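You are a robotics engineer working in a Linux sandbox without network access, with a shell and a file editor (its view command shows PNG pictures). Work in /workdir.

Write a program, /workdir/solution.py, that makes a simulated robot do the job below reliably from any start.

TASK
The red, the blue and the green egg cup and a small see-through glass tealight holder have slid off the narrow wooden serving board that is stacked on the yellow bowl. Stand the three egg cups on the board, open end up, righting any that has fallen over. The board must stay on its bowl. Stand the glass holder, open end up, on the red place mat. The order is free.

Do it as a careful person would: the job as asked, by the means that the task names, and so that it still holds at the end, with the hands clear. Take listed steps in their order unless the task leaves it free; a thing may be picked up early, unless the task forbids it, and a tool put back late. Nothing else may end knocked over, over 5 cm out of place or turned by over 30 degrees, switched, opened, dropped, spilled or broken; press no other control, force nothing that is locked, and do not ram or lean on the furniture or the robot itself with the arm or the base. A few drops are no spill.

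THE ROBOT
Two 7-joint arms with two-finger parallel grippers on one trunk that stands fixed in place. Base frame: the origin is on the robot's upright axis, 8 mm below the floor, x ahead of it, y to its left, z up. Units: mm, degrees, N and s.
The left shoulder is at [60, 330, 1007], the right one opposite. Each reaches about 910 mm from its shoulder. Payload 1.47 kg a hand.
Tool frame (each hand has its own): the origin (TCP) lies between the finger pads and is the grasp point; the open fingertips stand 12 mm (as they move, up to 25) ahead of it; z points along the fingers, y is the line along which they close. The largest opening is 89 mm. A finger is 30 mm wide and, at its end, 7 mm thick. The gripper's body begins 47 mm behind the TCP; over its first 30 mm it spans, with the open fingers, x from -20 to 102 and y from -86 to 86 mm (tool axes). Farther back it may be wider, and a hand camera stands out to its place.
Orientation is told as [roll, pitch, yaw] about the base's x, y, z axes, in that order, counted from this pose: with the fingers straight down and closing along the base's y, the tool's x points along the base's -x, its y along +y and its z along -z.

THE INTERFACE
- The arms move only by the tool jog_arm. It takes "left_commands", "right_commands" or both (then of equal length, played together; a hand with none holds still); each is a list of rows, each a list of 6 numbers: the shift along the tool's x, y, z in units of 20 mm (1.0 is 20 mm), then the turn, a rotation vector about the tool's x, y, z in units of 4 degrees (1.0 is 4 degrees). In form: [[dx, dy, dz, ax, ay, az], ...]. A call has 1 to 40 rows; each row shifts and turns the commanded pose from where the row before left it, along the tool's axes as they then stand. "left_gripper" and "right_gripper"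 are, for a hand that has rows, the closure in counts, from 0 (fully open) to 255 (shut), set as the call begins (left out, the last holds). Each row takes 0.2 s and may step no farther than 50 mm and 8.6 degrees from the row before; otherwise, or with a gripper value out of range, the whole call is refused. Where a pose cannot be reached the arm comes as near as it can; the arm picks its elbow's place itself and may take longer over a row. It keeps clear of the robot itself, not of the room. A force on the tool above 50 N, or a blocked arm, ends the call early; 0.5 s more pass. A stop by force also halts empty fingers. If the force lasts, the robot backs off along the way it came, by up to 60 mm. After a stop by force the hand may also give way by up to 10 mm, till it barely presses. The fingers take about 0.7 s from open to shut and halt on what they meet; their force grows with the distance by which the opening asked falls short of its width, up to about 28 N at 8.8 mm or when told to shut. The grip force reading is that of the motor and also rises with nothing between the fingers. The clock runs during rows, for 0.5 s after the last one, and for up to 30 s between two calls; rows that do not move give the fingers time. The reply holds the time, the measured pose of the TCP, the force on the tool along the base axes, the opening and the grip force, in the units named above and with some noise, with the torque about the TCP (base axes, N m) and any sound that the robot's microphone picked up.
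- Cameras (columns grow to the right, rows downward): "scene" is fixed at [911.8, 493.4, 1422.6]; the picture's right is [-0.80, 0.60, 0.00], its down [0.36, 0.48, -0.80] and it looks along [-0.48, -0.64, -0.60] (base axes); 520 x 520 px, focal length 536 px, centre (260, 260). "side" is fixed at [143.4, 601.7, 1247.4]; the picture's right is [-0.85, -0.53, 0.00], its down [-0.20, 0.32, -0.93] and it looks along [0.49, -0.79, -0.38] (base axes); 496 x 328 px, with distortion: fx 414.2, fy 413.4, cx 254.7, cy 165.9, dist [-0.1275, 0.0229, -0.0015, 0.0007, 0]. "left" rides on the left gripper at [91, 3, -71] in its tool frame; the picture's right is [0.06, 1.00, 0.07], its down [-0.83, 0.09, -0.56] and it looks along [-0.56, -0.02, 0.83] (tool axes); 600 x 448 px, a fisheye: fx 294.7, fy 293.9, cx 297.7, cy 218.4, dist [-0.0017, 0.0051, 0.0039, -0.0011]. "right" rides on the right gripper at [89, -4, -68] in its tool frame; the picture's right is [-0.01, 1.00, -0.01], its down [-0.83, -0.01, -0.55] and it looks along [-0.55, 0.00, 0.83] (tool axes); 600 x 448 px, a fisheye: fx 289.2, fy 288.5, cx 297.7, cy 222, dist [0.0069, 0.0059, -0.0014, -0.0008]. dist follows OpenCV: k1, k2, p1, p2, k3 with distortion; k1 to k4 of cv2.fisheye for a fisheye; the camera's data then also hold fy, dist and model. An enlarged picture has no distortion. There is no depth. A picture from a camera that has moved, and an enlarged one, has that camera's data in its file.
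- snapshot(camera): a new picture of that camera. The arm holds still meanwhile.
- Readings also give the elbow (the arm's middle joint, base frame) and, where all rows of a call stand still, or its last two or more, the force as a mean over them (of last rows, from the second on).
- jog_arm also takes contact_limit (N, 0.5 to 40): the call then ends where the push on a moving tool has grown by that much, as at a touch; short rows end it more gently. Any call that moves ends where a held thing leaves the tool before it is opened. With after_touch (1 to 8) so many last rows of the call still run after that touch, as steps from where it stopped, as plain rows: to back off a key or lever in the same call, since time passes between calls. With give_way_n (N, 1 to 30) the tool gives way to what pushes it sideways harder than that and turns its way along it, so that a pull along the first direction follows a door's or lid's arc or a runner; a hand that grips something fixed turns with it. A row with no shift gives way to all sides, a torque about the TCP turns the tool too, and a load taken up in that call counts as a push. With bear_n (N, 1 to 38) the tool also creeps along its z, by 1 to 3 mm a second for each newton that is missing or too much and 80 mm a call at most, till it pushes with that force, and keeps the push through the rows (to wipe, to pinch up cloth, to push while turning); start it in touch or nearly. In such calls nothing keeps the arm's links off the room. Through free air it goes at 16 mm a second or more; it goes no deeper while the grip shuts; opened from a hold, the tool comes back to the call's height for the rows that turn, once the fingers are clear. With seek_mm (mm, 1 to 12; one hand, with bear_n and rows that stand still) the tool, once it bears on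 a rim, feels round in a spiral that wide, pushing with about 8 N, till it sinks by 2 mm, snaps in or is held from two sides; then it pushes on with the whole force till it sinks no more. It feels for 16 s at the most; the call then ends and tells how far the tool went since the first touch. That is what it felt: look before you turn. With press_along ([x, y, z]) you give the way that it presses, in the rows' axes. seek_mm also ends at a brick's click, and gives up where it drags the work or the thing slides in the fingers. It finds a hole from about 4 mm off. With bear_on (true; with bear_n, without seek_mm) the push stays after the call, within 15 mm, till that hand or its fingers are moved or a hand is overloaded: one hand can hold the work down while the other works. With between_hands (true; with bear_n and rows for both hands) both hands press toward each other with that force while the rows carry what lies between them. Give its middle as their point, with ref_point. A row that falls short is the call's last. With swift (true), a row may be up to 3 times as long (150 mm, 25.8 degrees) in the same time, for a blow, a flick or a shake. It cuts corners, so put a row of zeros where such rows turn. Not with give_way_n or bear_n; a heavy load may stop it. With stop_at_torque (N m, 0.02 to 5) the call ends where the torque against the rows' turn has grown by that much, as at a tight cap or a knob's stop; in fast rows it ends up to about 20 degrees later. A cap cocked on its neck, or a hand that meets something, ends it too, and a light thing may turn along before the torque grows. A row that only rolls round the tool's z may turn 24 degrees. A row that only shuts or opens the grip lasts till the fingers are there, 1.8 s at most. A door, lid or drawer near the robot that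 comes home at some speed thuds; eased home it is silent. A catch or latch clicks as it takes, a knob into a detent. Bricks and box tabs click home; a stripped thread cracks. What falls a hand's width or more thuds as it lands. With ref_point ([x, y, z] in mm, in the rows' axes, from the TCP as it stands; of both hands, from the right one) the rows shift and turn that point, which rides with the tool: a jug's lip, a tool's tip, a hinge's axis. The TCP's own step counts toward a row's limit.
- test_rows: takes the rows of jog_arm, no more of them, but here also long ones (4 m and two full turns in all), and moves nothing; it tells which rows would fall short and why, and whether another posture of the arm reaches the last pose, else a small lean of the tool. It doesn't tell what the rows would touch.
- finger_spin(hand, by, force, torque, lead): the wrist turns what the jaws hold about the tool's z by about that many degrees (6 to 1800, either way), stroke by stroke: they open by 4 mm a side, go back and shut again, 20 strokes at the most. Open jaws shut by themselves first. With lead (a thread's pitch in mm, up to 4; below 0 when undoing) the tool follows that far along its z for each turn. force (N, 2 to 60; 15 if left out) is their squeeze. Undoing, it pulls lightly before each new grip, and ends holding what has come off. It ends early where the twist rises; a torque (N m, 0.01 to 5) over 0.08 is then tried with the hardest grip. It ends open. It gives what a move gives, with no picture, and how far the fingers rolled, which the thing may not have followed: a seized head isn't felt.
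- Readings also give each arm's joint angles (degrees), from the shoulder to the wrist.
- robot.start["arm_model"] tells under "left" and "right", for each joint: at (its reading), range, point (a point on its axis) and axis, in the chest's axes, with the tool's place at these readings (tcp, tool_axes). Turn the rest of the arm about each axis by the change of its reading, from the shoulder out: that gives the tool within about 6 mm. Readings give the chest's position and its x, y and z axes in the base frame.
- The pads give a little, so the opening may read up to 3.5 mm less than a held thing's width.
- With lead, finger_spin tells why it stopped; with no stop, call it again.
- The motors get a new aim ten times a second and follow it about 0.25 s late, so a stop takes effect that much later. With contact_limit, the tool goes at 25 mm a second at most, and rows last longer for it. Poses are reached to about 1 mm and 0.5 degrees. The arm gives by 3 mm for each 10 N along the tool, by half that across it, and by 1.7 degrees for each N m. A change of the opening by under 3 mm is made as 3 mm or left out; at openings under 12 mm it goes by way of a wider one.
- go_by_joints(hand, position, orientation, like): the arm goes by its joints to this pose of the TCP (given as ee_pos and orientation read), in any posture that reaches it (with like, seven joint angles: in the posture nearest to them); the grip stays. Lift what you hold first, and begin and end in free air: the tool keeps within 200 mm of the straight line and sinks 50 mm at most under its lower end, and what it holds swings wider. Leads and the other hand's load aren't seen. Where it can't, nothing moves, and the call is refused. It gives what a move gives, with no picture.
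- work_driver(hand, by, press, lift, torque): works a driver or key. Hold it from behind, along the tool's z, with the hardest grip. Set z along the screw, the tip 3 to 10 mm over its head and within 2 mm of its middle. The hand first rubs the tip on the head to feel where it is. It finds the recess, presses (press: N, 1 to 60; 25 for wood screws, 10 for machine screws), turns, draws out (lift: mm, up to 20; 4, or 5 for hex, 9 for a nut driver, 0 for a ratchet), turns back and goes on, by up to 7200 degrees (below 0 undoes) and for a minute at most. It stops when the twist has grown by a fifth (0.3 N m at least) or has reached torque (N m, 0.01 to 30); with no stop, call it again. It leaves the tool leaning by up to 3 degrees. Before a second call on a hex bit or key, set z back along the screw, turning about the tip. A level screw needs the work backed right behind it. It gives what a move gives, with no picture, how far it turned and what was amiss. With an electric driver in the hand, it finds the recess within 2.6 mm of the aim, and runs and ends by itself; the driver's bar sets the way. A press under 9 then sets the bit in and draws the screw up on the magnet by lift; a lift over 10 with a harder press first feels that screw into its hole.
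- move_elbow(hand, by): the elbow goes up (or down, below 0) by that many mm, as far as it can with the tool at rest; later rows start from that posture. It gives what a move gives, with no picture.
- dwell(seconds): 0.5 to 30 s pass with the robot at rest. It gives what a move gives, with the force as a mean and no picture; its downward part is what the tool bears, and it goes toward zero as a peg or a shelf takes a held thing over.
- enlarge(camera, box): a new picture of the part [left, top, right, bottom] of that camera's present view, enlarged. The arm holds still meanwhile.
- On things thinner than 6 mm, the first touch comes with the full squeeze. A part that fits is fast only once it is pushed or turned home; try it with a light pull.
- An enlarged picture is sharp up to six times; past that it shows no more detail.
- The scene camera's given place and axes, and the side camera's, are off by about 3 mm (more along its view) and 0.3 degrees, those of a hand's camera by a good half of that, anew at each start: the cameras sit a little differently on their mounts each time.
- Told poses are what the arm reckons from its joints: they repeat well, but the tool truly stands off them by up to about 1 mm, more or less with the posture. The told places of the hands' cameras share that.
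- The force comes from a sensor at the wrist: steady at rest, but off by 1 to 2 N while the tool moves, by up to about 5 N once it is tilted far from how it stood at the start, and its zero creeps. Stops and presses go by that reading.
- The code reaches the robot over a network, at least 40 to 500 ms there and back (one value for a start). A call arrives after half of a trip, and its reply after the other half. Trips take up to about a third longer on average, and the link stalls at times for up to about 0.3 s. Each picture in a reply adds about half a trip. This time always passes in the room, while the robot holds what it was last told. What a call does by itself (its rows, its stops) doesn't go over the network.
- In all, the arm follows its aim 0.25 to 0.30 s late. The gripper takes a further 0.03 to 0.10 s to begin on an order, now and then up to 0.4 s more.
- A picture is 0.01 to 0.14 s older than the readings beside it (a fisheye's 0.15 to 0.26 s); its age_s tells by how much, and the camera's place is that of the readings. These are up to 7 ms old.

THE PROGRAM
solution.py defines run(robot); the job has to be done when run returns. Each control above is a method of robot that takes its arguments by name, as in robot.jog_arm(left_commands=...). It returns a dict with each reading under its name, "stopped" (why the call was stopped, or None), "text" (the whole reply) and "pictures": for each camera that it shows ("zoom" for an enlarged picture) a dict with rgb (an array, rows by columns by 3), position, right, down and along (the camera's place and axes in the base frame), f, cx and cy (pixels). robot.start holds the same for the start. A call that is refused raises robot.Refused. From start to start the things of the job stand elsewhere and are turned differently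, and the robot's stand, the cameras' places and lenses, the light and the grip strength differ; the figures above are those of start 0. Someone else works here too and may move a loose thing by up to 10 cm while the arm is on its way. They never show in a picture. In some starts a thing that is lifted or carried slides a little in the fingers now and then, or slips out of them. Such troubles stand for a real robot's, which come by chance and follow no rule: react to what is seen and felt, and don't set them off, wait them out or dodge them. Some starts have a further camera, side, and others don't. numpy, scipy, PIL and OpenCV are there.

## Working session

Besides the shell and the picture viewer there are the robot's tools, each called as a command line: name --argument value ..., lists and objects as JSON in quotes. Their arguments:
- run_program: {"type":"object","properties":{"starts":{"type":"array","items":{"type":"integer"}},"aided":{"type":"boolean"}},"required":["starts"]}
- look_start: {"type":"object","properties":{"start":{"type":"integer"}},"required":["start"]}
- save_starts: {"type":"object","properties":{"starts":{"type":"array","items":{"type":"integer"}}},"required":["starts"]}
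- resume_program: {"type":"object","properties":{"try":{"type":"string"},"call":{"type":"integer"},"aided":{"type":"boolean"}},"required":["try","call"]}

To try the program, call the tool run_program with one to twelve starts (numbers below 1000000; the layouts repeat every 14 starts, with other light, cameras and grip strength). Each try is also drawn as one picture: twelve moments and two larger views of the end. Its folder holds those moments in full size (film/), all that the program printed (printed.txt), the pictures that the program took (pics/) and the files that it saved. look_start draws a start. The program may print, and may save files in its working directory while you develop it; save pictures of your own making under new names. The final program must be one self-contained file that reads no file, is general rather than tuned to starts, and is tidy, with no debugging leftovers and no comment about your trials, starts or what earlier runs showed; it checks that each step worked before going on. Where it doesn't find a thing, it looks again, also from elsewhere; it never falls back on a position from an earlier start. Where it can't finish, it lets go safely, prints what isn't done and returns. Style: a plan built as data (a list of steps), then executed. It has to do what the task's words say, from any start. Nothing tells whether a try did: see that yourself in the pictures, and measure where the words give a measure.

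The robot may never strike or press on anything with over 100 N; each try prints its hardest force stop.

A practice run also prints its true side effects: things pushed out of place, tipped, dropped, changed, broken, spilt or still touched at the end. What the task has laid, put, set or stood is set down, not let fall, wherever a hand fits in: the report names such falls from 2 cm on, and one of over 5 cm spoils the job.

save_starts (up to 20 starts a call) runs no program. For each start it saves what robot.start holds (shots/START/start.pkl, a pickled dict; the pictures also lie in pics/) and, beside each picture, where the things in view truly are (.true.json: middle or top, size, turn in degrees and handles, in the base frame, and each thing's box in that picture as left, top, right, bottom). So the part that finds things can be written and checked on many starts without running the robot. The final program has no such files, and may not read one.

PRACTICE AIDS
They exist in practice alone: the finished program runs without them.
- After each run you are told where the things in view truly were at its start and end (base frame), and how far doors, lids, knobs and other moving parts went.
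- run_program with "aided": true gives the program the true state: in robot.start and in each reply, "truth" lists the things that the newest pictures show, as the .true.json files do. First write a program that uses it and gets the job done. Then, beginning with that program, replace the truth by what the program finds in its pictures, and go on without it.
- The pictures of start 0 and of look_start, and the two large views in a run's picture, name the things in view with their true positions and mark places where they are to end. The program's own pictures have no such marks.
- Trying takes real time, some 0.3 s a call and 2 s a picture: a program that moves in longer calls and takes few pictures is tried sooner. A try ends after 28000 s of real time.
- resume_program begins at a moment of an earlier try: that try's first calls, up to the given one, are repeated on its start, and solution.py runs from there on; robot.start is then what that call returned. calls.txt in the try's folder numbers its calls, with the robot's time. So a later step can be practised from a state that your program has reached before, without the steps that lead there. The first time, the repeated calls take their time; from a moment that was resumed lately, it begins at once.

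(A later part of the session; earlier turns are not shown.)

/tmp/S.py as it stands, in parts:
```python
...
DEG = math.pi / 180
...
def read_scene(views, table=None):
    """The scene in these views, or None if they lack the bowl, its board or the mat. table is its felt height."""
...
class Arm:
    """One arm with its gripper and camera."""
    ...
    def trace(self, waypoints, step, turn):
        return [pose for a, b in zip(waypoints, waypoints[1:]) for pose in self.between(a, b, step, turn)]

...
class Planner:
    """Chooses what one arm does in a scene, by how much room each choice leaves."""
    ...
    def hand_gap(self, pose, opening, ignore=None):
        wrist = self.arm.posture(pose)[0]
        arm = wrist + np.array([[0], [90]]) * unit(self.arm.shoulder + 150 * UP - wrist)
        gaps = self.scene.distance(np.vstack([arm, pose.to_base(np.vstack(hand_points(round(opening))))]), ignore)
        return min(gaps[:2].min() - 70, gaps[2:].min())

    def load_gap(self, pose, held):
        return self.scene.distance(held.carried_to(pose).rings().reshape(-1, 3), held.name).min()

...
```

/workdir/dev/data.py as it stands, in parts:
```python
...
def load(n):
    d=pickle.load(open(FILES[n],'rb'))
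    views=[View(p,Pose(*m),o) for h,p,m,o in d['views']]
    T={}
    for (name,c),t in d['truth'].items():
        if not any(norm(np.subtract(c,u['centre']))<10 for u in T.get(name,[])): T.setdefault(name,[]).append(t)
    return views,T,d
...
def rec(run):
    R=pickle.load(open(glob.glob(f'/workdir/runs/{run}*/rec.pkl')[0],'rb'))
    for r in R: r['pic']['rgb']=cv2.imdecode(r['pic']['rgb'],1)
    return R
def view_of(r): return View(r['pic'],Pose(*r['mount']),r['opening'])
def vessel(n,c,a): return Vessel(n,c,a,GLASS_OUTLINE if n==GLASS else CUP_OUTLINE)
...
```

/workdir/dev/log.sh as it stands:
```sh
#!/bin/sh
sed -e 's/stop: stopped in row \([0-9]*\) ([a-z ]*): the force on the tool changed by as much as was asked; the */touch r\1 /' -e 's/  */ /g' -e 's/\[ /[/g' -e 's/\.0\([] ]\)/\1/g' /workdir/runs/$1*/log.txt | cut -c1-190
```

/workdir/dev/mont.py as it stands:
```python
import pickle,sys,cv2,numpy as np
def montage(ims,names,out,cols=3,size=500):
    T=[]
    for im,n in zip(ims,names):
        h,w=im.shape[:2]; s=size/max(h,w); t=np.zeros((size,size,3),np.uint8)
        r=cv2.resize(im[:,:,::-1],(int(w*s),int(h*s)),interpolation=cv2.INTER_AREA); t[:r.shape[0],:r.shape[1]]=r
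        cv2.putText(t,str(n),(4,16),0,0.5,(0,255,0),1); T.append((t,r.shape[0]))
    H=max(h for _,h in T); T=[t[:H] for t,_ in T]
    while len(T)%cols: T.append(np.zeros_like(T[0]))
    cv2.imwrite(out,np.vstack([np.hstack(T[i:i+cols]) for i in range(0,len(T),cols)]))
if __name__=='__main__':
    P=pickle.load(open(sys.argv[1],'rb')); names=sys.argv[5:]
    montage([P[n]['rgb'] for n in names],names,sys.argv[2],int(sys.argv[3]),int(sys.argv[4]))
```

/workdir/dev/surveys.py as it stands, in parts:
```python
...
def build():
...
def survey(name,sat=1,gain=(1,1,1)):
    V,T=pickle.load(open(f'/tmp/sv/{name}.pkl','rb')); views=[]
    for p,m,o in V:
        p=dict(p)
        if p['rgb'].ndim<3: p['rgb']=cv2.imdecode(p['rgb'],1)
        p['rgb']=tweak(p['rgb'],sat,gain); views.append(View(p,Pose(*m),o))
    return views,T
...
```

```bash
cd /workdir && cat src/30_scene.py; cat dev/surveys.py; cat dev/data.py; ls runs/017_start423
```

```text
# ---------------------------------------------------------------- the model of the table

WORK_LOW, WORK_HIGH = np.array([270.0, -810.0]), np.array([1020.0, 810.0])
MAP_CELL = 6.0
CUPS = ("red", "blue", "green")
GLASS = "glass"
BOARD_THICKNESS = 5.6
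BOWL_HEIGHT = 81.0
MAT_THICKNESS = 1.5
CHAIR_BACK = 115.0
WALL = 2.5

# Outlines of the round things, foot first: (radius, height over the middle).
CUP_OUTLINE = np.array([(19.1, -21.1), (8.8, -9.5), (20.9, 7.0), (21.75, 21.1)])
GLASS_OUTLINE = np.array([(30.0, -29.0), (34.0, -23.0), (34.0, 29.0)])
BOWL_OUTLINE = np.array([(52.0, -40.5), (69.0, -22.0), (78.0, 0.0), (83.0, 30.0), (90.0, 35.0), (90.0, 40.5)])


def work_grid(height, cell=MAP_CELL):
    """Places that cover all that the arms can reach, at one height."""
    xs, ys = (np.arange(low, high, cell) for low, high in zip(WORK_LOW, WORK_HIGH))
    return plane_grid(height * UP, level(0), level(90 * DEG), xs, ys)


def read_map(cells, points, floor=0.0):
    """A map of the work area, flat or solid, read at these points."""
    index = (points - np.append(WORK_LOW, floor))[..., :cells.ndim] / MAP_CELL
    values = ndimage.map_coordinates(cells, index.reshape(-1, cells.ndim).T, order=1, mode="nearest")
    return values.reshape(np.shape(points)[:-1])


@dataclass(frozen=True, eq=False)
class Vessel:
    """A round, open thing; its axis points from its foot to its open end."""
    name: str
    centre: np.ndarray
    axis: np.ndarray
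    outline: np.ndarray

    @property
    def radius(self):
        return self.outline[-1, 0]

    @property
    def half_height(self):
        return self.outline[-1, 1]

    @property
    def tilt(self):
        return angle_between(self.axis, UP)

    @cached_property
    def axes(self):
        """A frame whose third axis is the thing's own."""
        x, y, z = self.axis
        sign = math.copysign(1.0, z)
        k = -1 / (sign + z)
        return np.array([[1 + sign * k * x * x, k * x * y, x], [sign * k * x * y, sign + k * y * y, y],
                         [-sign * x, -y, z]])

    def rings(self, count=16):
        turned = circle(1.0, count=count) @ self.axes.T
        return self.centre + self.outline[:, :1, None] * turned + self.outline[:, 1:, None] * self.axis

    def resting_on(self, height):
        return replace(self, centre=self.centre + UP * (height - self.rings(32)[..., 2].min()))

    def held_at(self, pose):
        """This thing in the tool's frame."""
        return replace(self, centre=pose.to_tool(self.centre), axis=self.axis @ pose.R)

    def carried_to(self, pose):
        """This thing, given in the tool's frame, in the base frame."""
        return replace(self, centre=pose.to_base(self.centre), axis=pose.R @ self.axis)

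    def distance(self, points):
        offset = points - self.centre
        reach = norm(offset)
        distance = np.array(reach - norm(self.outline).max())
        near = distance < 25
        if near.any():
            height = offset[near] @ self.axis
            q = np.stack([np.sqrt(np.maximum(reach[near] ** 2 - height ** 2, 0)), height], 1)
            line = np.vstack([self.outline[0] * (0, 1), self.outline, self.outline[-1] * (0, 1)])
            sides, rel = np.diff(line, axis=0), q[:, None] - line[:-1]
            along = np.clip((rel * sides).sum(2) / (sides ** 2).sum(1), 0, 1)
            inside = q[:, 0] < np.interp(height, self.outline[:, 1], self.outline[:, 0], -1, -1)
            distance[near] = norm(rel - along[..., None] * sides).min(1) * np.where(inside, -1, 1)
        return distance


@dataclass(frozen=True, eq=False)
class Board:
    """The serving board; top is the middle of its upper face."""
    top: np.ndarray
    heading: float
    length: float
    width: float

    @cached_property
    def frame(self):
        return Pose(self.top, rotation(UP * self.heading))

    @property
    def corners(self):
        return self.frame.to_base(block((-0.5, 0.5), (-0.5, 0.5), (0,)) * (self.length, self.width, 0))

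    def margin(self, points):
        """How far inside the board's outline these points lie, seen from above."""
        return (np.array([self.length, self.width]) / 2 - abs(self.frame.to_tool(points)[..., :2])).min(-1)

    def distance(self, points):
        size = np.array([self.length, self.width, BOARD_THICKNESS])
        out = abs(self.frame.to_tool(points) + UP * BOARD_THICKNESS / 2) - size / 2
        return norm(np.maximum(out, 0)) + np.minimum(out.max(-1), 0)


@dataclass
class Scene:
    """What is known of the table. The maps hold how far inside the mat and the table top a place
    lies, and how tall the other things stand there."""
    table: float
    board: Board
    bowl: Vessel
    mat: np.ndarray
    top: np.ndarray
    clutter: np.ndarray
    things: dict = field(default_factory=dict)

    @cached_property
    def clutter_distance(self):
        solid = np.arange(0, 330, MAP_CELL) < self.clutter[..., None]
        solid[0, 0, 0] = True
        return np.float32(ndimage.distance_transform_edt(~solid) * MAP_CELL - MAP_CELL / 2)

    def raised(self, by):
        def lifted(thing):
            return replace(thing, centre=thing.centre + by * UP)

        return replace(self, table=self.table + by, board=replace(self.board, top=self.board.top + by * UP),
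                       bowl=lifted(self.bowl), things={name: lifted(t) for name, t in self.things.items()})

    def solids(self, ignore):
        return [self.board, self.bowl] + [t for t in self.things.values() if t.name != ignore]

    def distance(self, points, ignore=None):
        """The distance from each point to the nearest thing on the table."""
        return np.min([read_map(self.clutter_distance, points, self.table)]
                      + [solid.distance(points) for solid in self.solids(ignore)], 0)

    def hidden(self, points, eye, ignore):
        """Whether the board, the bowl or another thing of the job stands between these points and the eye."""
        rays = points[..., None, :] + unit(eye - points)[..., None, :] * np.arange(20, 200, 5)[:, None]
        return np.any([(solid.distance(rays) < 3).any(-1) for solid in self.solids(ignore)], 0)

    def over_board(self, thing):
        return thing.centre[2] > self.board.top[2] and self.board.margin(thing.centre) > 0

    def floor_under(self, thing):
        """The height of the flat face that the thing rests on, or None if it is caught in the bowl."""
        if self.over_board(thing):
            return self.board.top[2]
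        if norm((thing.centre - self.bowl.centre)[:2]) < self.bowl.radius - 12:
            return None
        return self.table + (MAT_THICKNESS if read_map(self.mat, thing.centre) > 0 else 0.0)

    def in_place(self, name):
        thing = self.things.get(name)
        if thing is None or thing.tilt > 12 * DEG:
            return False
        if name == GLASS:
            return read_map(self.mat, thing.centre) > thing.radius + 15
        return self.over_board(thing) and self.board.margin(thing.centre) > thing.radius


"""caches every recorded survey as /tmp/sv/NAME.pkl: (records, truth)"""
import sys,os; sys.path.insert(0,'/workdir/dev')
from data import *
os.makedirs('/tmp/sv',exist_ok=True)
def build():
    for d in sorted(glob.glob('/workdir/runs/*/rec.pkl')):
        run=d.split('/')[-2]
        if glob.glob(f'/tmp/sv/{run}_*'): continue
        R=[r for r in pickle.load(open(d,'rb')) if r['step'] and r['step'][0]=='survey' and r['pic'].get('model')=='fisheye']
        for i in range(0,len(R)-7,8):
            T={}
            for r in R[i:i+8]:
                for t in r['truth'] or []:
                    if 'centre' in t and not any(norm(np.subtract(t['centre'],u['centre']))<10 for u in T.get(t['name'],[])): T.setdefault(t['name'],[]).append(t)
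            pickle.dump(([(r['pic'],r['mount'],r['opening']) for r in R[i:i+8]],T),open(f'/tmp/sv/{run}_{i//8}.pkl','wb'))
    for n in FILES:
        if os.path.exists(f'/tmp/sv/old{n}.pkl'): continue
        _,T,d=load(n); pickle.dump(([(p,m,o) for h,p,m,o in d['views']],T),open(f'/tmp/sv/old{n}.pkl','wb'))
def tweak(rgb,sat=1,gain=(1,1,1)):
    f=rgb.astype(np.float32); g=f@np.float32([.3,.59,.11]); f=g[...,None]+sat*(f-g[...,None])
    return np.uint8(np.clip(f*gain,0,255))
def survey(name,sat=1,gain=(1,1,1)):
    V,T=pickle.load(open(f'/tmp/sv/{name}.pkl','rb')); views=[]
    for p,m,o in V:
        p=dict(p)
        if p['rgb'].ndim<3: p['rgb']=cv2.imdecode(p['rgb'],1)
        p['rgb']=tweak(p['rgb'],sat,gain); views.append(View(p,Pose(*m),o))
    return views,T
def names(): return sorted(os.path.basename(f)[:-4] for f in glob.glob('/tmp/sv/*.pkl'))
def bare(name,sat=1):
    """the scene before things are found"""
    f=f'/tmp/sv/bare/{name}_1.0.pkl'; os.makedirs('/tmp/sv/bare',exist_ok=True)
    views,T=survey(name,sat)
    if not os.path.exists(f):
        class Stop(Exception): pass
        def grab(v,c,s,n): pickle.dump((c,s),open(f,'wb')); raise Stop
        old,S.find_cup=S.find_cup,grab
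        try: read_scene(views)
        except Stop: pass
        S.find_cup=old
    sc=pickle.load(open(f,'rb'))[1]
    return views,T,[table_colour(v,sc.bowl.centre,sc.table) for v in views],sc
if __name__=='__main__':
    build(); print(len(names()),names())
    v,T=survey('013_start64_0'); print(len(v),T['egg cup'][0],T['tealight holder'],list(T))
    print([len(survey(n)[0]) for n in names() if n.startswith('old')])
import sys,glob,pickle,re,time,types
sys.path.insert(0,'/workdir/dev')
from mont import montage
S=types.ModuleType('S'); sys.modules['S']=S
_src=''.join(open(f).read() for f in sorted(glob.glob('/workdir/src/*.py')))
open('/tmp/S.py','w').write(_src)
exec(compile(_src,'/tmp/S.py','exec'),S.__dict__)
globals().update({k:v for k,v in S.__dict__.items() if not k.startswith('__')})
FILES={int(re.search(r'start(\d+)',f).group(1)):f for f in sorted(glob.glob('/workdir/runs/*/survey.pkl'))}
def load(n):
    d=pickle.load(open(FILES[n],'rb'))
    views=[View(p,Pose(*m),o) for h,p,m,o in d['views']]
    T={}
    for (name,c),t in d['truth'].items():
        if not any(norm(np.subtract(c,u['centre']))<10 for u in T.get(name,[])): T.setdefault(name,[]).append(t)
    return views,T,d
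def save(im,f): cv2.imwrite(f,np.ascontiguousarray(im[:,:,::-1]) if im.ndim==3 else im)
def rec(run):
    R=pickle.load(open(glob.glob(f'/workdir/runs/{run}*/rec.pkl')[0],'rb'))
    for r in R: r['pic']['rgb']=cv2.imdecode(r['pic']['rgb'],1)
    return R
def view_of(r): return View(r['pic'],Pose(*r['mount']),r['opening'])
def vessel(n,c,a): return Vessel(n,c,a,GLASS_OUTLINE if n==GLASS else CUP_OUTLINE)
def draw(v,th,im,col=(0,255,255)):
    for ring in th.rings(32): cv2.polylines(im,[np.int32(np.clip(v.project(ring),-5000,5000))],True,col,1)
    return im
def scene_of(r):
    t,b,bowl=r['scene']; z=np.zeros(work_grid(0).shape[:2])
    return Scene(t,Board(*b),Vessel('bowl',bowl,UP,BOWL_OUTLINE),z,z+200,z,{k:vessel(k,*x) for k,x in r['things'].items()})
def true_of(r,th):
    c=[t for t in r['truth'] or [] if t['name']==('tealight holder' if th.name==GLASS else 'egg cup')]
    return min(c,key=lambda t:norm(th.centre-t['centre'])) if c else None
np.set_printoptions(precision=1,suppress=True,linewidth=200,floatmode='fixed')
calls.txt
film
film.png
log.txt
pics
printed.txt
rec.pkl
solution.py
```

```bash
cd /workdir && cat > /tmp/replay423.py <<'EOF'
import sys; sys.path.insert(0,'/workdir/dev')
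from surveys import *
build()
R=rec('017_start423')
r115=[r for r in R if r['call']==115][0]; r118=[r for r in R if r['call']==118][0]
views,T=survey('017_start423_1')
sc=read_scene(views,752.5)
sc.things.update({k:vessel(k,*x) for k,x in r115['things'].items()})
pickle.dump(sc,open('/tmp/sc423.pkl','wb'))
start=view_of(r115).tool; end=view_of(r118).tool
print(start.p,end.p, {k:t.centre for k,t in sc.things.items()}, sc.board.top, sc.board.length)
st=pickle.load(open(sorted(glob.glob('/workdir/shots/3/start.pkl'))[0],'rb'))
arm=Arm(types.SimpleNamespace(start=st),'left')
held=vessel(*r118['held'])
P=Planner(sc,arm,'green')
route=P.route(start,end,44,held)
print([w.p for w in route])
for pose in arm.trace([start]+route,14,6*DEG):
    print(pose.p,'hand %.1f load %.1f'%(P.hand_gap(pose,44,'green'),P.load_gap(pose,held)))
print('start',P.hand_gap(start,44,'green'),P.load_gap(start,held))
EOF
python3 /tmp/replay423.py
```

```text
[732.7 221.1 819.7] [684.7  71.6 906.4] {'red': array([697.7, 206.8, 773.6]), 'blue': array([686.8, -34.8, 860.4]), 'green': array([733.5, 221.2, 773.9]), 'glass': array([ 716.2, -369.5,  783.0])} [687.0  19.8 839.1] 305.20585861395705
[array([732.7, 221.1, 832.5]), array([684.7,  71.6, 906.4])]
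[732.7 221.1 832.5] hand 15.4 load 0.1
[729.0 209.6 838.2] hand 4.5 load 5.8
[725.3 198.1 843.9] hand -0.0 load 2.7
[721.6 186.6 849.6] hand 0.1 load 1.0
[717.9 175.1 855.3] hand -0.7 load 4.3
[714.2 163.6 860.9] hand -1.6 load -1.4
[710.5 152.1 866.6] hand 4.0 load 1.5
[706.8 140.6 872.3] hand 4.3 load -1.2
[703.1 129.1 878.0] hand 5.0 load 1.2
[699.5 117.6 883.7] hand 8.9 load 6.9
[695.8 106.1 889.4] hand 12.4 load 12.6
[692.1  94.6 895.1] hand 11.5 load 18.3
[688.4  83.1 900.8] hand 15.9 load 24.0
[684.7  71.6 906.4] hand 21.8 load 25.1
start 6.501084173670566 -1.7886184416656212
```

```bash
cd /workdir && dev/log.sh 017_start421; echo; dev/log.sh 017_start426; echo; grep -h "release dz" runs/*/log.txt | awk '{print $3}' | sort -n | tr '\n' ' '
```

```text
#0 t0 survey
 table 752.1 board [619.2 73.2 838.7] 106.8 | red [670 273 772] 86 | blue [504 619 773] 0 | green [494 189 773] 0 | glass [524 -92 781] 0 cpu24
#18 t31 feel_table
 #23 touch r17 [555.8, 374.9, 776.9] [0.1, 0.1, 0.6] 0.0
 table 752.6 [753]
#24 t69 inspect glass
 at [522.7 -92.8 781.6] tilt0 err [-0.3 0.2 -0.4] tilt 0
#31 t83 pick glass
 p[522.7 -92.8 787.6] h60 t0 r0 w68+19 held[0 0 6] [0 0 -1] gap14.4 top99 cpu0
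 at [522.7 -91.7 781.6] tilt0 err [-0.3 1.3 -0.4] tilt 0
 gripped 64.7 [-0.4, 0.5, 0.3] [-16.7, 34.7, 47.3, 114.7, -35.5, 46.1, -8.7]
 opening 64.7
#37 t100 put glass
 p[672 -336 789.1] h32 t0 r0 w68+19 held[0 0 6] [0 0 -1] gap92.6 top66 cpu0
 #41 touch r17 [673.2, -335.4, 789.1] [-0.1, 0.1, -0.7] 64.7
 release dz -0.0
 at [673.1 -335.4 783.1] tilt0 err [0.1 0.6 0.1] tilt 0
#44 t116 inspect blue
 at [500.4 617.2 773.7] tilt0 err [-1.6 1.2 0.7] tilt 0
#51 t127 pick blue
 p[500.4 617.2 789.7] h30 t0 r0 w44+19 held[0 0 16] [0 0 -1] gap96.9 top101 cpu0
 at [500.5 617.4 773.7] tilt0 err [-1.5 1.4 0.7] tilt 0
 gripped 42 [0.3, 0.0, 0.5] [-27.1, 25.1, -6.2, 115.5, 3.6, 39.5, -5.3]
 opening 42.0
#57 t148 put blue
 load [0.3 0 17.7] [0 0 -1] tilt0 err [-0.4 -0.1 -1.7] tilt 1
 p[635.4 18.9 878.1] h-28 t0 r0 w44+19 held[0.3 0 17.7] [0 0 -1] gap18.6 top155 cpu1
 load [0.5 0 17.7] [0 0 -1] tilt1 err [0.8 0.4 -2.1] tilt 1
 #63 touch r23 [635.8, 18.6, 875.6] [-0.1, -0.1, 0.7] 42.0
 release dz -2.5
 at [638.5 18.9 860.3] tilt0 err [2.5 0.9 0.3] tilt 0
#66 t174 inspect green
 at [494 189 773.7] tilt0 err [1 2 0.7] tilt 0
#72 t182 pick green
 p[493.3 188.8 789.8] h10 t10 r0 w44+19 held[-2 0 16] [0.2 0 -1] gap17.7 top100 cpu1
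 at [493.9 189.1 773.7] tilt0 err [0.9 2.1 0.7] tilt 0
 gripped 42.8 [-0.2, -0.3, 0.6] [8.3, 11.6, 9.8, 139.0, -18.4, 21.9, 44.5]
 opening 42.8
#78 t201 put green
 load [-4.4 0 19.2] [0.2 0 -1] tilt0 err [-0.6 0.3 -3.2] tilt 2
 p[620.3 70.5 880.1] h-58 t10 r0 w44+19 held[-4.4 0 19.2] [0.2 0 -1] gap18.3 top157 cpu0
 load [-3.4 0 18.1] [0.2 0 -1] tilt0 err [1.1 0.2 -1.8] tilt 2
 #84 touch r24 [619.0, 71.3, 877.3] [0.1, 0.0, 0.9] 42.8
 release dz -2.8
 at [619.3 70.3 860.3] tilt0 err [2.3 -0.7 0.3] tilt 0
#87 t224 inspect red
 at [669.1 272.3 773] tilt86 err [2.1 1.3 1] tilt 88
#93 t232 pick red
 p[658.7 291.4 783.1] h-61 t65 r0 w44+19 held[0 0 24] [-0.4 0 -0.9] gap28.5 top58 cpu1
 at [669.6 270.5 773] tilt86 err [2.6 -0.5 1] tilt 88
 gripped 40 [-0.3, 0.1, 0.4] [-40.2, 46.4, 32.0, 107.7, 72.0, 43.8, -141.2]
 opening 40.0
#99 t252 put red
 load [-0.2 0 24.8] [-0.4 0 -0.9] tilt86 err [1 -0.9 -0.1] tilt 88
 p[606.6 115.2 883.4] h-73 t-21 r-0 w44+19 held[-0.2 0 24.8] [-0.4 0 -0.9] gap19.8 top161 cpu0
 load [-1.4 0 26.4] [-0.4 0 -0.9] tilt0 err [-0.5 1.6 -2.4] tilt 2
 #105 touch r21 [607.9, 115.2, 882] [-0.1, 0.2, 0.9] 40.0
 release dz -1.4
 at [606.8 120.2 860.4] tilt0 err [2.8 -2.8 0.4] tilt 0
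#108 t276 survey
 table 752.6 board [619.4 72.9 839.2] 106.7 | red [606 124 860] 0 | blue [650 -9 860] 0 | green [619 72 860] 0 | glass [674 -337 783] 0 cpu18
end #125 t305 cpu97

#0 t0 survey
 table 738.4 board [669.2 66.8 825] 67.7 | red [658 411 767] 39 | blue [685 432 764] 16 | green [529 313 760] 0 | glass [574 -77 767] 0 cpu26
#18 t28 feel_table
 #23 touch r14 [599.5, 659.6, 765.3] [0.1, 0.3, 1.1] 0.0
 table 741 [741]
#24 t67 inspect glass
 at [572.8 -79.3 770] tilt0 err [-0.2 -1.3 0] tilt 0
#31 t84 pick glass
 p[572.2 -79.5 780] h20 t40 r-0 w68+19 held[-6 0 8] [0.6 -0 -0.8] gap14 top88 cpu3
 at [572.6 -78.9 770] tilt0 err [-0.4 -0.9 0] tilt 0
 gripped 65.2 [0.1, 0.0, 0.3] [6.2, 29.8, 16.0, 116.8, -133.1, 8.6, 128.6]
 opening 65.2
#37 t106 put glass
 p[707.7 -311.6 781.5] h-52 t40 r0 w68+19 held[-6 0 8] [0.6 -0 -0.8] gap15.4 top140 cpu0
 #41 touch r21 [709.1, -310.9, 780.9] [-0.5, 1.0, 0.4] 65.2
 release dz -0.6
 at [709.4 -311.6 771.5] tilt0 err [-0.6 -0.6 0.5] tilt 0
#44 t124 inspect red
 at [658.4 410.3 769.3] tilt36 err [2.4 2.3 0.3] tilt 37
#51 t135 pick red
 p[635.8 410.5 794.8] h-19 t40 r-12 w43+19 held[0 0 34] [0 -0 -1] gap3.4 top102 cpu2
 at [658.5 409.8 769.3] tilt36 err [2.5 1.8 0.3] tilt 37
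 gripped 29.5 [0.8, -0.9, -0.4] [-35.2, 32.5, 28.7, 133.6, 10.6, -23.8, -46.1]
 SETBACK the red one is not in the fingers [635.5 410.3 795] 29.5 [-35.2, 32.5, 28.7, 133.6, 10.6, -23.8, -46.1]
 gripped 62.6 [0.5, -0.9, -0.5] [-35.2, 32.5, 28.8, 133.6, 10.6, -23.8, -46.1]
 release dz 0.2
#58 t156 survey
 table 741 board [669.3 66.5 827.6] 67.6 | red [676 393 762] 0 | blue [695 433 762] 0 | green [529 313 762] 0 | glass [711 -312 772] 0 cpu21
#75 t180 inspect green
 at [529.1 312.3 761.9] tilt0 err [1.1 3.3 -0.1] tilt 0
#81 t212 pick green
 p[529.1 312.3 777.9] h0 t0 r0 w43+19 held[0 0 16] [0 0 -1] gap81.3 top101 cpu0
 at [529.3 312 761.9] tilt0 err [1.3 3 -0.1] tilt 0
 gripped 41.8 [0.2, 0.3, 0.5] [-130.5, -27.0, 132.8, 126.9, 32.0, 38.7, -20.7]
 opening 41.8
#87 t228 put green
 load [-1.1 0 17.4] [0 0 -1] tilt0 err [-0 0.3 -0.7] tilt 0
 p[650.4 17.6 865.9] h-22 t0 r0 w43+19 held[-1.1 0 17.4] [0 0 -1] gap17.8 top155 cpu0
 load [-1.6 0 17.9] [0 0 -1] tilt1 err [0.1 0.5 -1.4] tilt 1
 #93 touch r22 [651.6, 18.0, 864.7] [0.1, 0.0, 1.1] 41.8
 release dz -1.2
 at [652.6 20.1 848.5] tilt0 err [2.6 2.1 0.5] tilt 0
#96 t252 inspect red
 at [676.3 392.2 762] tilt0 err [2.3 2.2 -0] tilt 0
#102 t260 pick red
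 p[676.3 392.2 778] h60 t0 r0 w43+19 held[0 0 16] [0 0 -1] gap18.4 top101 cpu2
 at [672.9 392.9 762] tilt0 err [-1.1 2.9 -0] tilt 0
 gripped 42.1 [0.4, 0.1, 1.3] [-149.6, -54.1, 130.7, 87.8, 45.3, 59.5, 28.8]
 opening 42.1
#108 t278 put red
 load [-2.3 0 16.9] [0 0 -1] tilt0 err [-0.4 0.9 -1.5] tilt 2
 p[671.7 70.7 865.4] h53 t0 r0 w43+19 held[-2.3 0 16.9] [0 0 -1] gap17.4 top154 cpu0
 load [-2.4 0 17.1] [0 0 -1] tilt0 err [-0.8 0.1 -1.8] tilt 2
 #114 touch r20 [672.7, 70.9, 864.5] [0.5, -0.2, 1.5] 42.1
 release dz -0.9
 at [670.8 70.3 848.6] tilt0 err [-1.2 2.3 0.6] tilt 0
#117 t299 inspect blue
 at [693.7 432.3 761.7] tilt0 err [-0.3 2.3 -0.3] tilt 0
#123 t308 pick blue
 p[693.7 432.3 777.7] h50 t0 r0 w43+19 held[0 0 16] [0 0 -1] gap17.2 top101 cpu2
 at [693.4 432.7 761.7] tilt0 err [-0.6 2.7 -0.3] tilt 0
 gripped 39.2 [0.3, 0.4, 1.6] [-156.9, -58.0, 131.6, 79.5, 45.5, 62.6, 17.4]
 opening 39.2
#129 t328 put blue
 load [-0.7 0 17] [0 0 -1] tilt0 err [0.1 1 -0.6] tilt 0
 p[691.6 120.2 865.2] h53 t0 r0 w43+19 held[-0.7 0 17] [0 0 -1] gap17.2 top154 cpu0
 load [-1 0 17.2] [0 0 -1] tilt0 err [0.3 0.8 -0.6] tilt 0
 #135 touch r17 [692.0, 120.3, 864.7] [0.5, -0.1, 0.9] 39.2
 release dz -0.5
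 at [690.2 121.5 848.3] tilt0 err [-0.8 2.5 0.3] tilt 0
#138 t348 survey
 table 741 board [669.4 66.8 827.6] 67.7 | red [675 70 849] 0 | blue [692 122 849] 0 | green [652 21 849] 0 | glass [711 -312 772] 0 cpu18
end #155 t372 cpu139

-20.3 -8.2 -6.1 -5.6 -5.3 -4.9 -4.8 -4.4 -3.8 -3.3 -3.3 -3.2 -3.1 -3.1 -3.0 -3.0 -3.0 -3.0 -2.9 -2.8 -2.8 -2.7 -2.6 -2.6 -2.6 -2.6 -2.5 -2.5 -2.5 -2.4 -2.4 -2.3 -2.3 -2.3 -2.3 -2.1 -2.1 -2.0 -1.8 -1.8 -1.7 -1.7 -1.6 -1.6 -1.6 -1.5 -1.5 -1.4 -1.4 -1.3 -1.2 -1.2 -0.9 -0.9 -0.8 -0.8 -0.8 -0.7 -0.7 -0.7 -0.7 -0.7 -0.7 -0.7 -0.6 -0.6 -0.6 -0.6 -0.6 -0.6 -0.6 -0.5 -0.5 -0.5 -0.4 -0.4 -0.4 -0.4 -0.4 -0.4 -0.4 -0.3 -0.3 -0.3 -0.3 -0.3 -0.3 -0.3 -0.3 -0.3 -0.3 -0.3 -0.2 -0.2 -0.2 -0.2 -0.2 -0.1 -0.1 -0.1 -0.1 -0.1 -0.1 -0.1 -0.0 -0.0 -0.0 0.0 0.0 0.0 0.0 0.1 0.2 0.2 0.2 0.2 0.2 0.3 0.3 0.3 0.3 0.4 0.4 0.4 0.4 0.4 0.5 0.5 0.6 0.6 0.6 0.6 0.7 0.7 0.7 0.7 0.7 0.8 0.8 0.8 0.9 0.9 1.0 1.0 1.0 1.0 1.1 1.2 1.2 1.2 1.3 1.3 1.4 1.5 1.5 1.7 1.7 1.8 1.8 1.9 2.3 2.3 2.6 3.1 3.9 4.0 4.3 4.7 26.4 27.4 28.0 48.5 75.9 105.2 
```

```bash
cd /workdir && dev/log.sh 017_start432; grep -h "heard" runs/*/log.txt | sort | uniq -c; cat /tmp/glass_all.txt | head -100 | cut -c1-150
```

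```text
#0 t0 survey
 table 759.3 board [601.1 -28.9 845.9] 80.1 | blue [485 246 780] 0 | green [604 422 780] 0 | glass [457 -42 788] 0 cpu35
#18 t34 feel_table
 #23 touch r19 [630.5, 270.4, 781.9] [-0.2, 0.2, 0.7] 0.0
 table 757.6 [757]
#24 t79 inspect glass
 at [456.8 -42.2 786.6] tilt0 err [-0.2 -1.2 0.6] tilt 0
#31 t94 pick glass
 p[456.7 -42.3 793] h40 t20 r-0 w68+19 held[-2 0 6] [0.3 -0 -0.9] gap19.1 top95 cpu0
 at [455.8 -41.5 786.6] tilt0 err [-1.2 -0.5 0.6] tilt 0
 gripped 68 [0.7, -1.3, 0.3] [18.1, 14.6, 15.4, 141.2, -12.2, 5.3, 4.4]
 opening 68.0
#37 t114 put glass
 p[623.8 -462 794.5] h-10 t20 r0 w68+19 held[-2 0 6] [0.3 -0 -0.9] gap35.5 top140 cpu1
 #41 touch r18 [622.7, -462.8, 794.7] [0.2, -0.4, -1.9] 68.0
 release dz -0.1
 at [622.5 -462.5 788.1] tilt0 err [-1.5 0.5 1.1] tilt 0
#44 t135 inspect blue
 at [484.2 246.3 779.3] tilt0 err [0.2 -0.7 1.3] tilt 0
#51 t147 pick blue
 p[484.2 246.3 795.3] h-10 t0 r0 w45+19 held[0 0 16] [0 0 -1] gap81.6 top102 cpu0
 at [484.3 246.3 779.3] tilt0 err [0.3 -0.7 1.3] tilt 0
 gripped 43.2 [0.3, 0.3, 0.2] [-17.8, 11.9, 28.3, 136.2, -10.0, 33.8, 8.1]
 opening 43.2
#57 t167 put blue
 load [0.8 0 18] [0 0 -1] tilt0 err [0.9 -0.6 -1.2] tilt 1
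 p[590.4 -86.8 883.9] h-40 t0 r0 w45+19 held[0.8 0 18] [0 0 -1] gap19.7 top156 cpu0
 load [0.6 0 18.1] [0 0 -1] tilt0 err [1.2 -0.1 -2.4] tilt 0
 #63 touch r24 [591.3, -87.0, 881.5] [0.4, -0.1, 0.4] 43.2
 release dz -2.4
 at [593.6 -89 865.9] tilt0 err [2.6 -2 0.9] tilt 0
#66 t194 inspect green
 at [603.6 422.8 779.1] tilt0 err [0.6 -0.2 1.1] tilt 0
#72 t204 pick green
 p[603.6 422.8 795.1] h20 t0 r0 w44+19 held[0 0 16] [0 0 -1] gap49.5 top101 cpu0
 at [603.9 422.9 779.1] tilt0 err [0.9 -0.1 1.1] tilt 0
 gripped 40.3 [0.0, 0.0, -0.1] [-25.5, 29.7, 17.3, 108.3, -12.5, 44.0, 18.9]
 opening 40.3
#78 t224 put green
 load [1.4 0 18.1] [0 0 -1] tilt0 err [0.9 0.8 -1.7] tilt 1
 p[600.3 -31.7 883.9] h-85 t0 r0 w44+19 held[1.4 0 18.1] [0 0 -1] gap19.4 top156 cpu1
 load [1 0 18.8] [0 0 -1] tilt0 err [-0.1 -1.6 -1.5] tilt 1
 #84 touch r24 [599.1, -32.9, 881.6] [0.2, 0.0, 0.5] 40.3
 release dz -2.3
 at [599.4 -35.5 865.7] tilt0 err [0.4 -2.5 0.7] tilt 0
#87 t251 survey
 table 757.6 board [601.1 -28.7 844.2] 80.1 | red [614 91 788] 129 | blue [591 -88 865] 0 | green [600 -34 865] 0 | glass [623 -464 788] 0 cpu26
#104 t282 inspect red
 at [619.4 66.9 779.5] tilt180 err [1.4 -2.1 1.5] tilt 180
#110 t324 pick red
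 p[621.6 79.8 784.5] h-100 t69 r0 w45+19 held[0 0 14] [-0.9 -0 0.4] gap4.4 top80 cpu2
 at [618.7 66.8 779.5] tilt180 err [0.7 -2.2 1.5] tilt 180
 gripped 42.9 [-0.8, 0.3, 0] [-45.6, 96.6, 76.9, 89.5, -23.3, 52.6, -91]
 opening 42.9
#116 t347 put red
 load [-1.4 0 14.1] [-0.9 0 0.4] tilt180 err [-0.6 -1.6 0.7] tilt 179
 p[568.8 293 791] h-100 t-25 r-0 w45+19 held[-1.4 0 14.1] [-0.9 0 0.4] gap32.5 top80 cpu0
 load [-2.6 0 16.4] [-0.9 0 0.4] tilt86 err [0.1 2.1 -3.6] tilt 87
 #122 touch r27 [568.4, 293.2, 788] [0.8, 0.2, 0.1] 42.9
 release dz -3.0
 at [575.8 299.7 778.8] tilt86 err [-0.2 -0.3 1.8] tilt 86
#125 t370 inspect red
 at [575.8 299.6 778.8] tilt86 err [-0.2 -0.4 1.8] tilt 86
#131 t382 pick red
 p[578.8 316.7 791.6] h80 t-20 r-0 w45+19 held[-12 0 18] [0.9 -0 -0.4] gap95 top94 cpu1
 at [576.1 299.4 778.8] tilt86 err [0.1 -0.6 1.8] tilt 86
 gripped 40.8 [-0.3, 0.0, -0.1] [-44.7, 35.6, 43.4, 112.2, -6.5, 46.1, 79.3]
 opening 40.8
#137 t401 put red
 load [-11.2 0 22.8] [0.9 0 -0.4] tilt87 err [-0.6 -1.3 -3.2] tilt 87
 p[603.9 35.3 885.5] h-70 t66 r0 w45+19 held[-11.2 0 22.8] [0.9 0 -0.4] gap18.6 top158 cpu1
 #140 stop: stopped in row 5 (left hand): the held thing left the tool; the commanded pose is now the [579.3, 315.4, 896.8] [0.3, -0.3, -0.1] 31.7
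 SETBACK the left arm stopped in row 5 (left hand): the held thing left the tool [579.3 315.4 896.8] 31.7 [-50.5, 25.2, 50.5, 108.0, 0.6, 59.4, 77]
 release dz 105.2
#142 t411 survey
 table 757.6 board [601.1 -28.3 844.2] 80.2 | red [599 235 778] 86 | blue [591 -88 865] 0 | green [600 -34 865] 0 | glass [624 -465 788] 0 cpu18
#159 t440 inspect red
 at [597.6 235.7 778.6] tilt86 err [0.6 -0.3 1.6] tilt 88
#165 t470 pick red
 p[609.3 222.8 791.4] h-48 t-20 r0 w45+19 held[-12 0 18] [0.9 0 -0.4] gap6.6 top98 cpu1
 at [597.4 235.5 778.6] tilt86 err [0.4 -0.5 1.6] tilt 88
 gripped 41.6 [0.8, 0.0, -0.3] [-126.6, -59.2, 123.3, 82.8, 34.1, 77.2, -53.7]
 opening 41.6
#171 t489 put red
 load [-14 0 23.9] [0.9 0 -0.4] tilt86 err [-3.3 -1.2 -3.3] tilt 87
 p[604.1 36.6 888.5] h-70 t66 r0 w45+19 held[-14 0 23.9] [0.9 0 -0.4] gap20.5 top165 cpu0
 load [-16.4 0 24.4] [0.9 0 -0.4] tilt0 err [-0.7 -2.5 -2.2] tilt 3
 #177 touch r20 [603.2, 36.3, 888.5] [-0.8, -0.2, 0.9] 40.8
 release dz 0.1
 at [610.6 21.4 866] tilt0 err [0.6 -2.6 1] tilt 0
#180 t513 survey
 table 757.6 board [600.8 -28.6 844.2] 80.3 | red [610 24 865] 0 | blue [591 -88 865] 0 | green [599 -34 865] 0 | glass [624 -465 788] 0 cpu18
end #197 t545 cpu181
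      1    #119 heard: thud
      1    #180 heard: thud
007_start5_1    R*1.36(off1 e5 a0) G 0.53 G*1.36(off26 e5 a0) G 0.41
007_start5_0    R*1.37(off1 e4 a0) G 0.53 G 0.42 G*1.37(off26 e4 a0)
008_start1_0    R*1.66(off1 e2 a0) G*1.63(off27 e2 a0) G 0.45 G 0.39
008_start1_1    R*1.81(off4 e2 a0) G 0.44 G 0.42 G 0.40
008_start2_0    R*1.64(off4 e4 a0) G 0.47 G*1.65(off24 e4 a0) G 0.50
008_start2_1    R*1.56(off4 e2 a0) G 0.42 G 0.49 G 0.43
008_start3_1    R*1.67(off5 e3 a0) G 0.76[857  82] G 0.50 G 0.38
008_start3_0    R*1.63(off3 e2 a0) G 0.59[811  51] G 0.54 G*1.64(off26 e2 a0)
008_start6_0    R*1.32(off0 e2 a0) G 0.38 G 0.30 G 0.42
008_start3_2    R*1.65(off5 e4 a0) G 0.72[857  84] G 0.32 G 0.52
008_start6_1    R*1.79(off1 e2 a0) G 0.54 G 0.38 G 0.33
009_start0_0    R*1.60(off1 e2 a0) G*1.56(off10 e2 a0) G 0.43 G 0.42
009_start10_0   R*1.51(off2 e1 a0) G 0.44 G 0.38 G*0.56(off35 e12 a90)
009_start0_1    R*1.63(off1 e4 a0) G 0.43 G 0.44 G 0.29
009_start10_1   R*1.72(off6 e2 a0) G 0.42 G 0.37 G 0.33
009_start11_0   R*1.44(off1 e2 a0) G 0.60[837  96] G 0.23 G 0.43
009_start11_1   R*1.50(off4 e1 a0) G 0.61[839 100] G 0.25 G 0.36
009_start11_2   R*1.51(off4 e1 a0) G 0.48 G 0.28 G 0.37
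009_start12_1   R*1.76(off0 e2 a0) G 0.51 G*1.68(off31 e1 a0) G 0.38
009_start12_0   R*1.92(off5 e1 a0) G 0.50 G*1.79(off18 e1 a0) G 0.55[ 426 -415]
009_start13_1   R*1.61(off2 e2 a0) G 0.46 G 0.44 G 0.34
009_start13_0   R*1.66(off2 e2 a0) G 0.43 G*1.51(off16 e2 a0) G 0.44
010_start14_0   R*1.86(off4 e4 a0) G 0.49 G 0.49 G*0.61(off30 e8 a90)
010_start14_1   R*1.66(off5 e3 a0) G 0.49 G 0.43 G 0.48
010_start28_0   R*1.66(off1 e2 a0) G*1.66(off12 e2 a0) G 0.43 G 0.39
010_start28_1   R*1.55(off4 e2 a0) G 0.44 G 0.33 G 0.37
013_start61_0   R*1.45(off1 e1 a0) G 0.53 G*1.46(off19 e2 a0) G 0.42
013_start61_1   R*1.56(off4 e1 a0) G 0.52 G 0.39 G 0.55
013_start62_0   R*1.39(off3 e3 a0) G 0.58[840 157] G 0.39 G 0.39
013_start62_1   R*1.80(off3 e2 a0) G 0.41 G 0.34 G 0.45
013_start63_0   R*1.65(off1 e3 a0) G 0.50 G 0.43 G 0.35
013_start63_1   R*1.56(off3 e4 a0) G 0.50 G 0.43 G 0.37
013_start63_2   R*1.55(off3 e4 a0) G 0.47 G 0.40 G 0.42
013_start64_0   R*1.64(off3 e1 a0) G 0.39 G 0.27 G 0.30
013_start64_1   R*1.74(off4 e2 a0) G 0.43 G 0.44 G 0.38
013_start64_2   R*1.70(off4 e3 a0) G 0.41 G 0.59[796 144] G 0.34
013_start65_0   R*1.65(off4 e2 a0) G 0.49 G 0.47 G 0.27
013_start65_1   R*1.55(off3 e1 a0) G 0.48 G 0.47 G*1.55(off3 e1 a0)
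013_start66_0   R*1.56(off4 e3 a0) G 0.43 G 0.36 G*1.55(off18 e3 a0)
013_start66_1   R*1.73(off5 e2 a0) G 0.31 G 0.46 G 0.46
013_start67_0   R*1.62(off4 e3 a0) G 0.52 G*1.63(off8 e3 a0) G 0.34
013_start67_1   R*1.64(off5 e2 a0) G 0.53 G 0.34 G*1.64(off10 e2 a0)
013_start68_0   R*1.86(off2 e3 a0) G 0.49 G*1.80(off7 e3 a0) G 0.44
013_start68_1   R*1.72(off8 e3 a0) G 0.51 G 0.46 G 0.48
013_start69_0   R*1.41(off2 e3 a0) G*1.38(off23 e3 a0) G 0.43 G 0.42
013_start69_1   R*1.66(off2 e4 a0) G 0.39 G 0.42 G*1.64(off30 e4 a0)
013_start71_0   R*1.70(off1 e2 a0) G*1.67(off33 e2 a0) G 0.41 G 0.44
013_start71_1   R*1.80(off3 e1 a0) G 0.40 G*1.76(off9 e1 a0) G 0.43
013_start72_0   R*1.64(off1 e2 a0) G 0.41 G 0.53 G 0.48
013_start72_1   R*1.82(off5 e3 a0) G 0.41 G 0.46 G 0.47
013_start74_0   R*1.33(off5 e4 a0) G*1.44(off26 e4 a0) G 0.36 G 0.45
013_start74_1   R*1.59(off3 e4 a0) G 0.38 G 0.45 G 0.28
015_start300_0  R*1.59(off3 e2 a0) G*0.34(off40 e24 a90) G 0.35 G 0.38
015_start303_0  R*1.90(off4 e4 a0) G 0.48 G*1.82(off13 e4 a0) G 0.31
015_start305_0  R*1.63(off5 e2 a0) G 0.44 G 0.48 G*1.58(off28 e2 a0)
015_start309_0  R*1.53(off1 e4 a0) G*1.48(off19 e4 a0) G 0.46 G 0.43
016_start311_0  R*1.42(off0 e2 a0) G 0.39 G 0.53 G*1.42(off24 e2 a0)
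016_start315_0  R*1.43(off3 e2 a0) G 0.56[ 376 -444] G 0.59[ 382 -393] G 0.45
016_start320_0  R*2.05(off3 e2 a0) G 0.47 G 0.41 G 0.47
old0            R*1.66(off1 e2 a0) G*1.66(off3 e2 a0) G 0.36 G 0.53
old10           R*1.63(off2 e1 a0) G 0.43 G 0.51 G*1.62(off29 e1 a0)
old11           R*1.53(off1 e1 a0) G 0.60[838  98] G 0.46 G 0.23
old12           R*1.96(off2 e2 a0) G*1.95(off11 e2 a0) G 0.35 G 0.40
old13           R*1.73(off2 e1 a0) G 0.42 G*1.73(off15 e1 a0) G 0.56[806  41]
old15           R*1.74(off1 e2 a0) G*1.74(off21 e3 a0) G 0.37 G 0.40
old2            R*1.70(off1 e2 a0) G 0.43 G 0.51 G*1.68(off22 e2 a0)
old3            R*1.61(off0 e2 a0) G 0.75[859  77] G 0.53 G*1.67(off20 e1 a0)
old4            R*1.48(off2 e3 a0) G 0.37 G 0.42 G*1.38(off32 e3 a0)
old5            R*1.16(off3 e5 a0) G 0.41 G 0.38 G 0.50
old6            R*1.33(off3 e2 a0) G 0.56[841 154] G 0.33 G 0.35
old7            R*1.61(off3 e3 a0) G*1.62(off6 e3 a0) G 0.39 G 0.39
old9            R*1.64(off4 e0 a0) G 0.30 G 0.41 G 0.37
```

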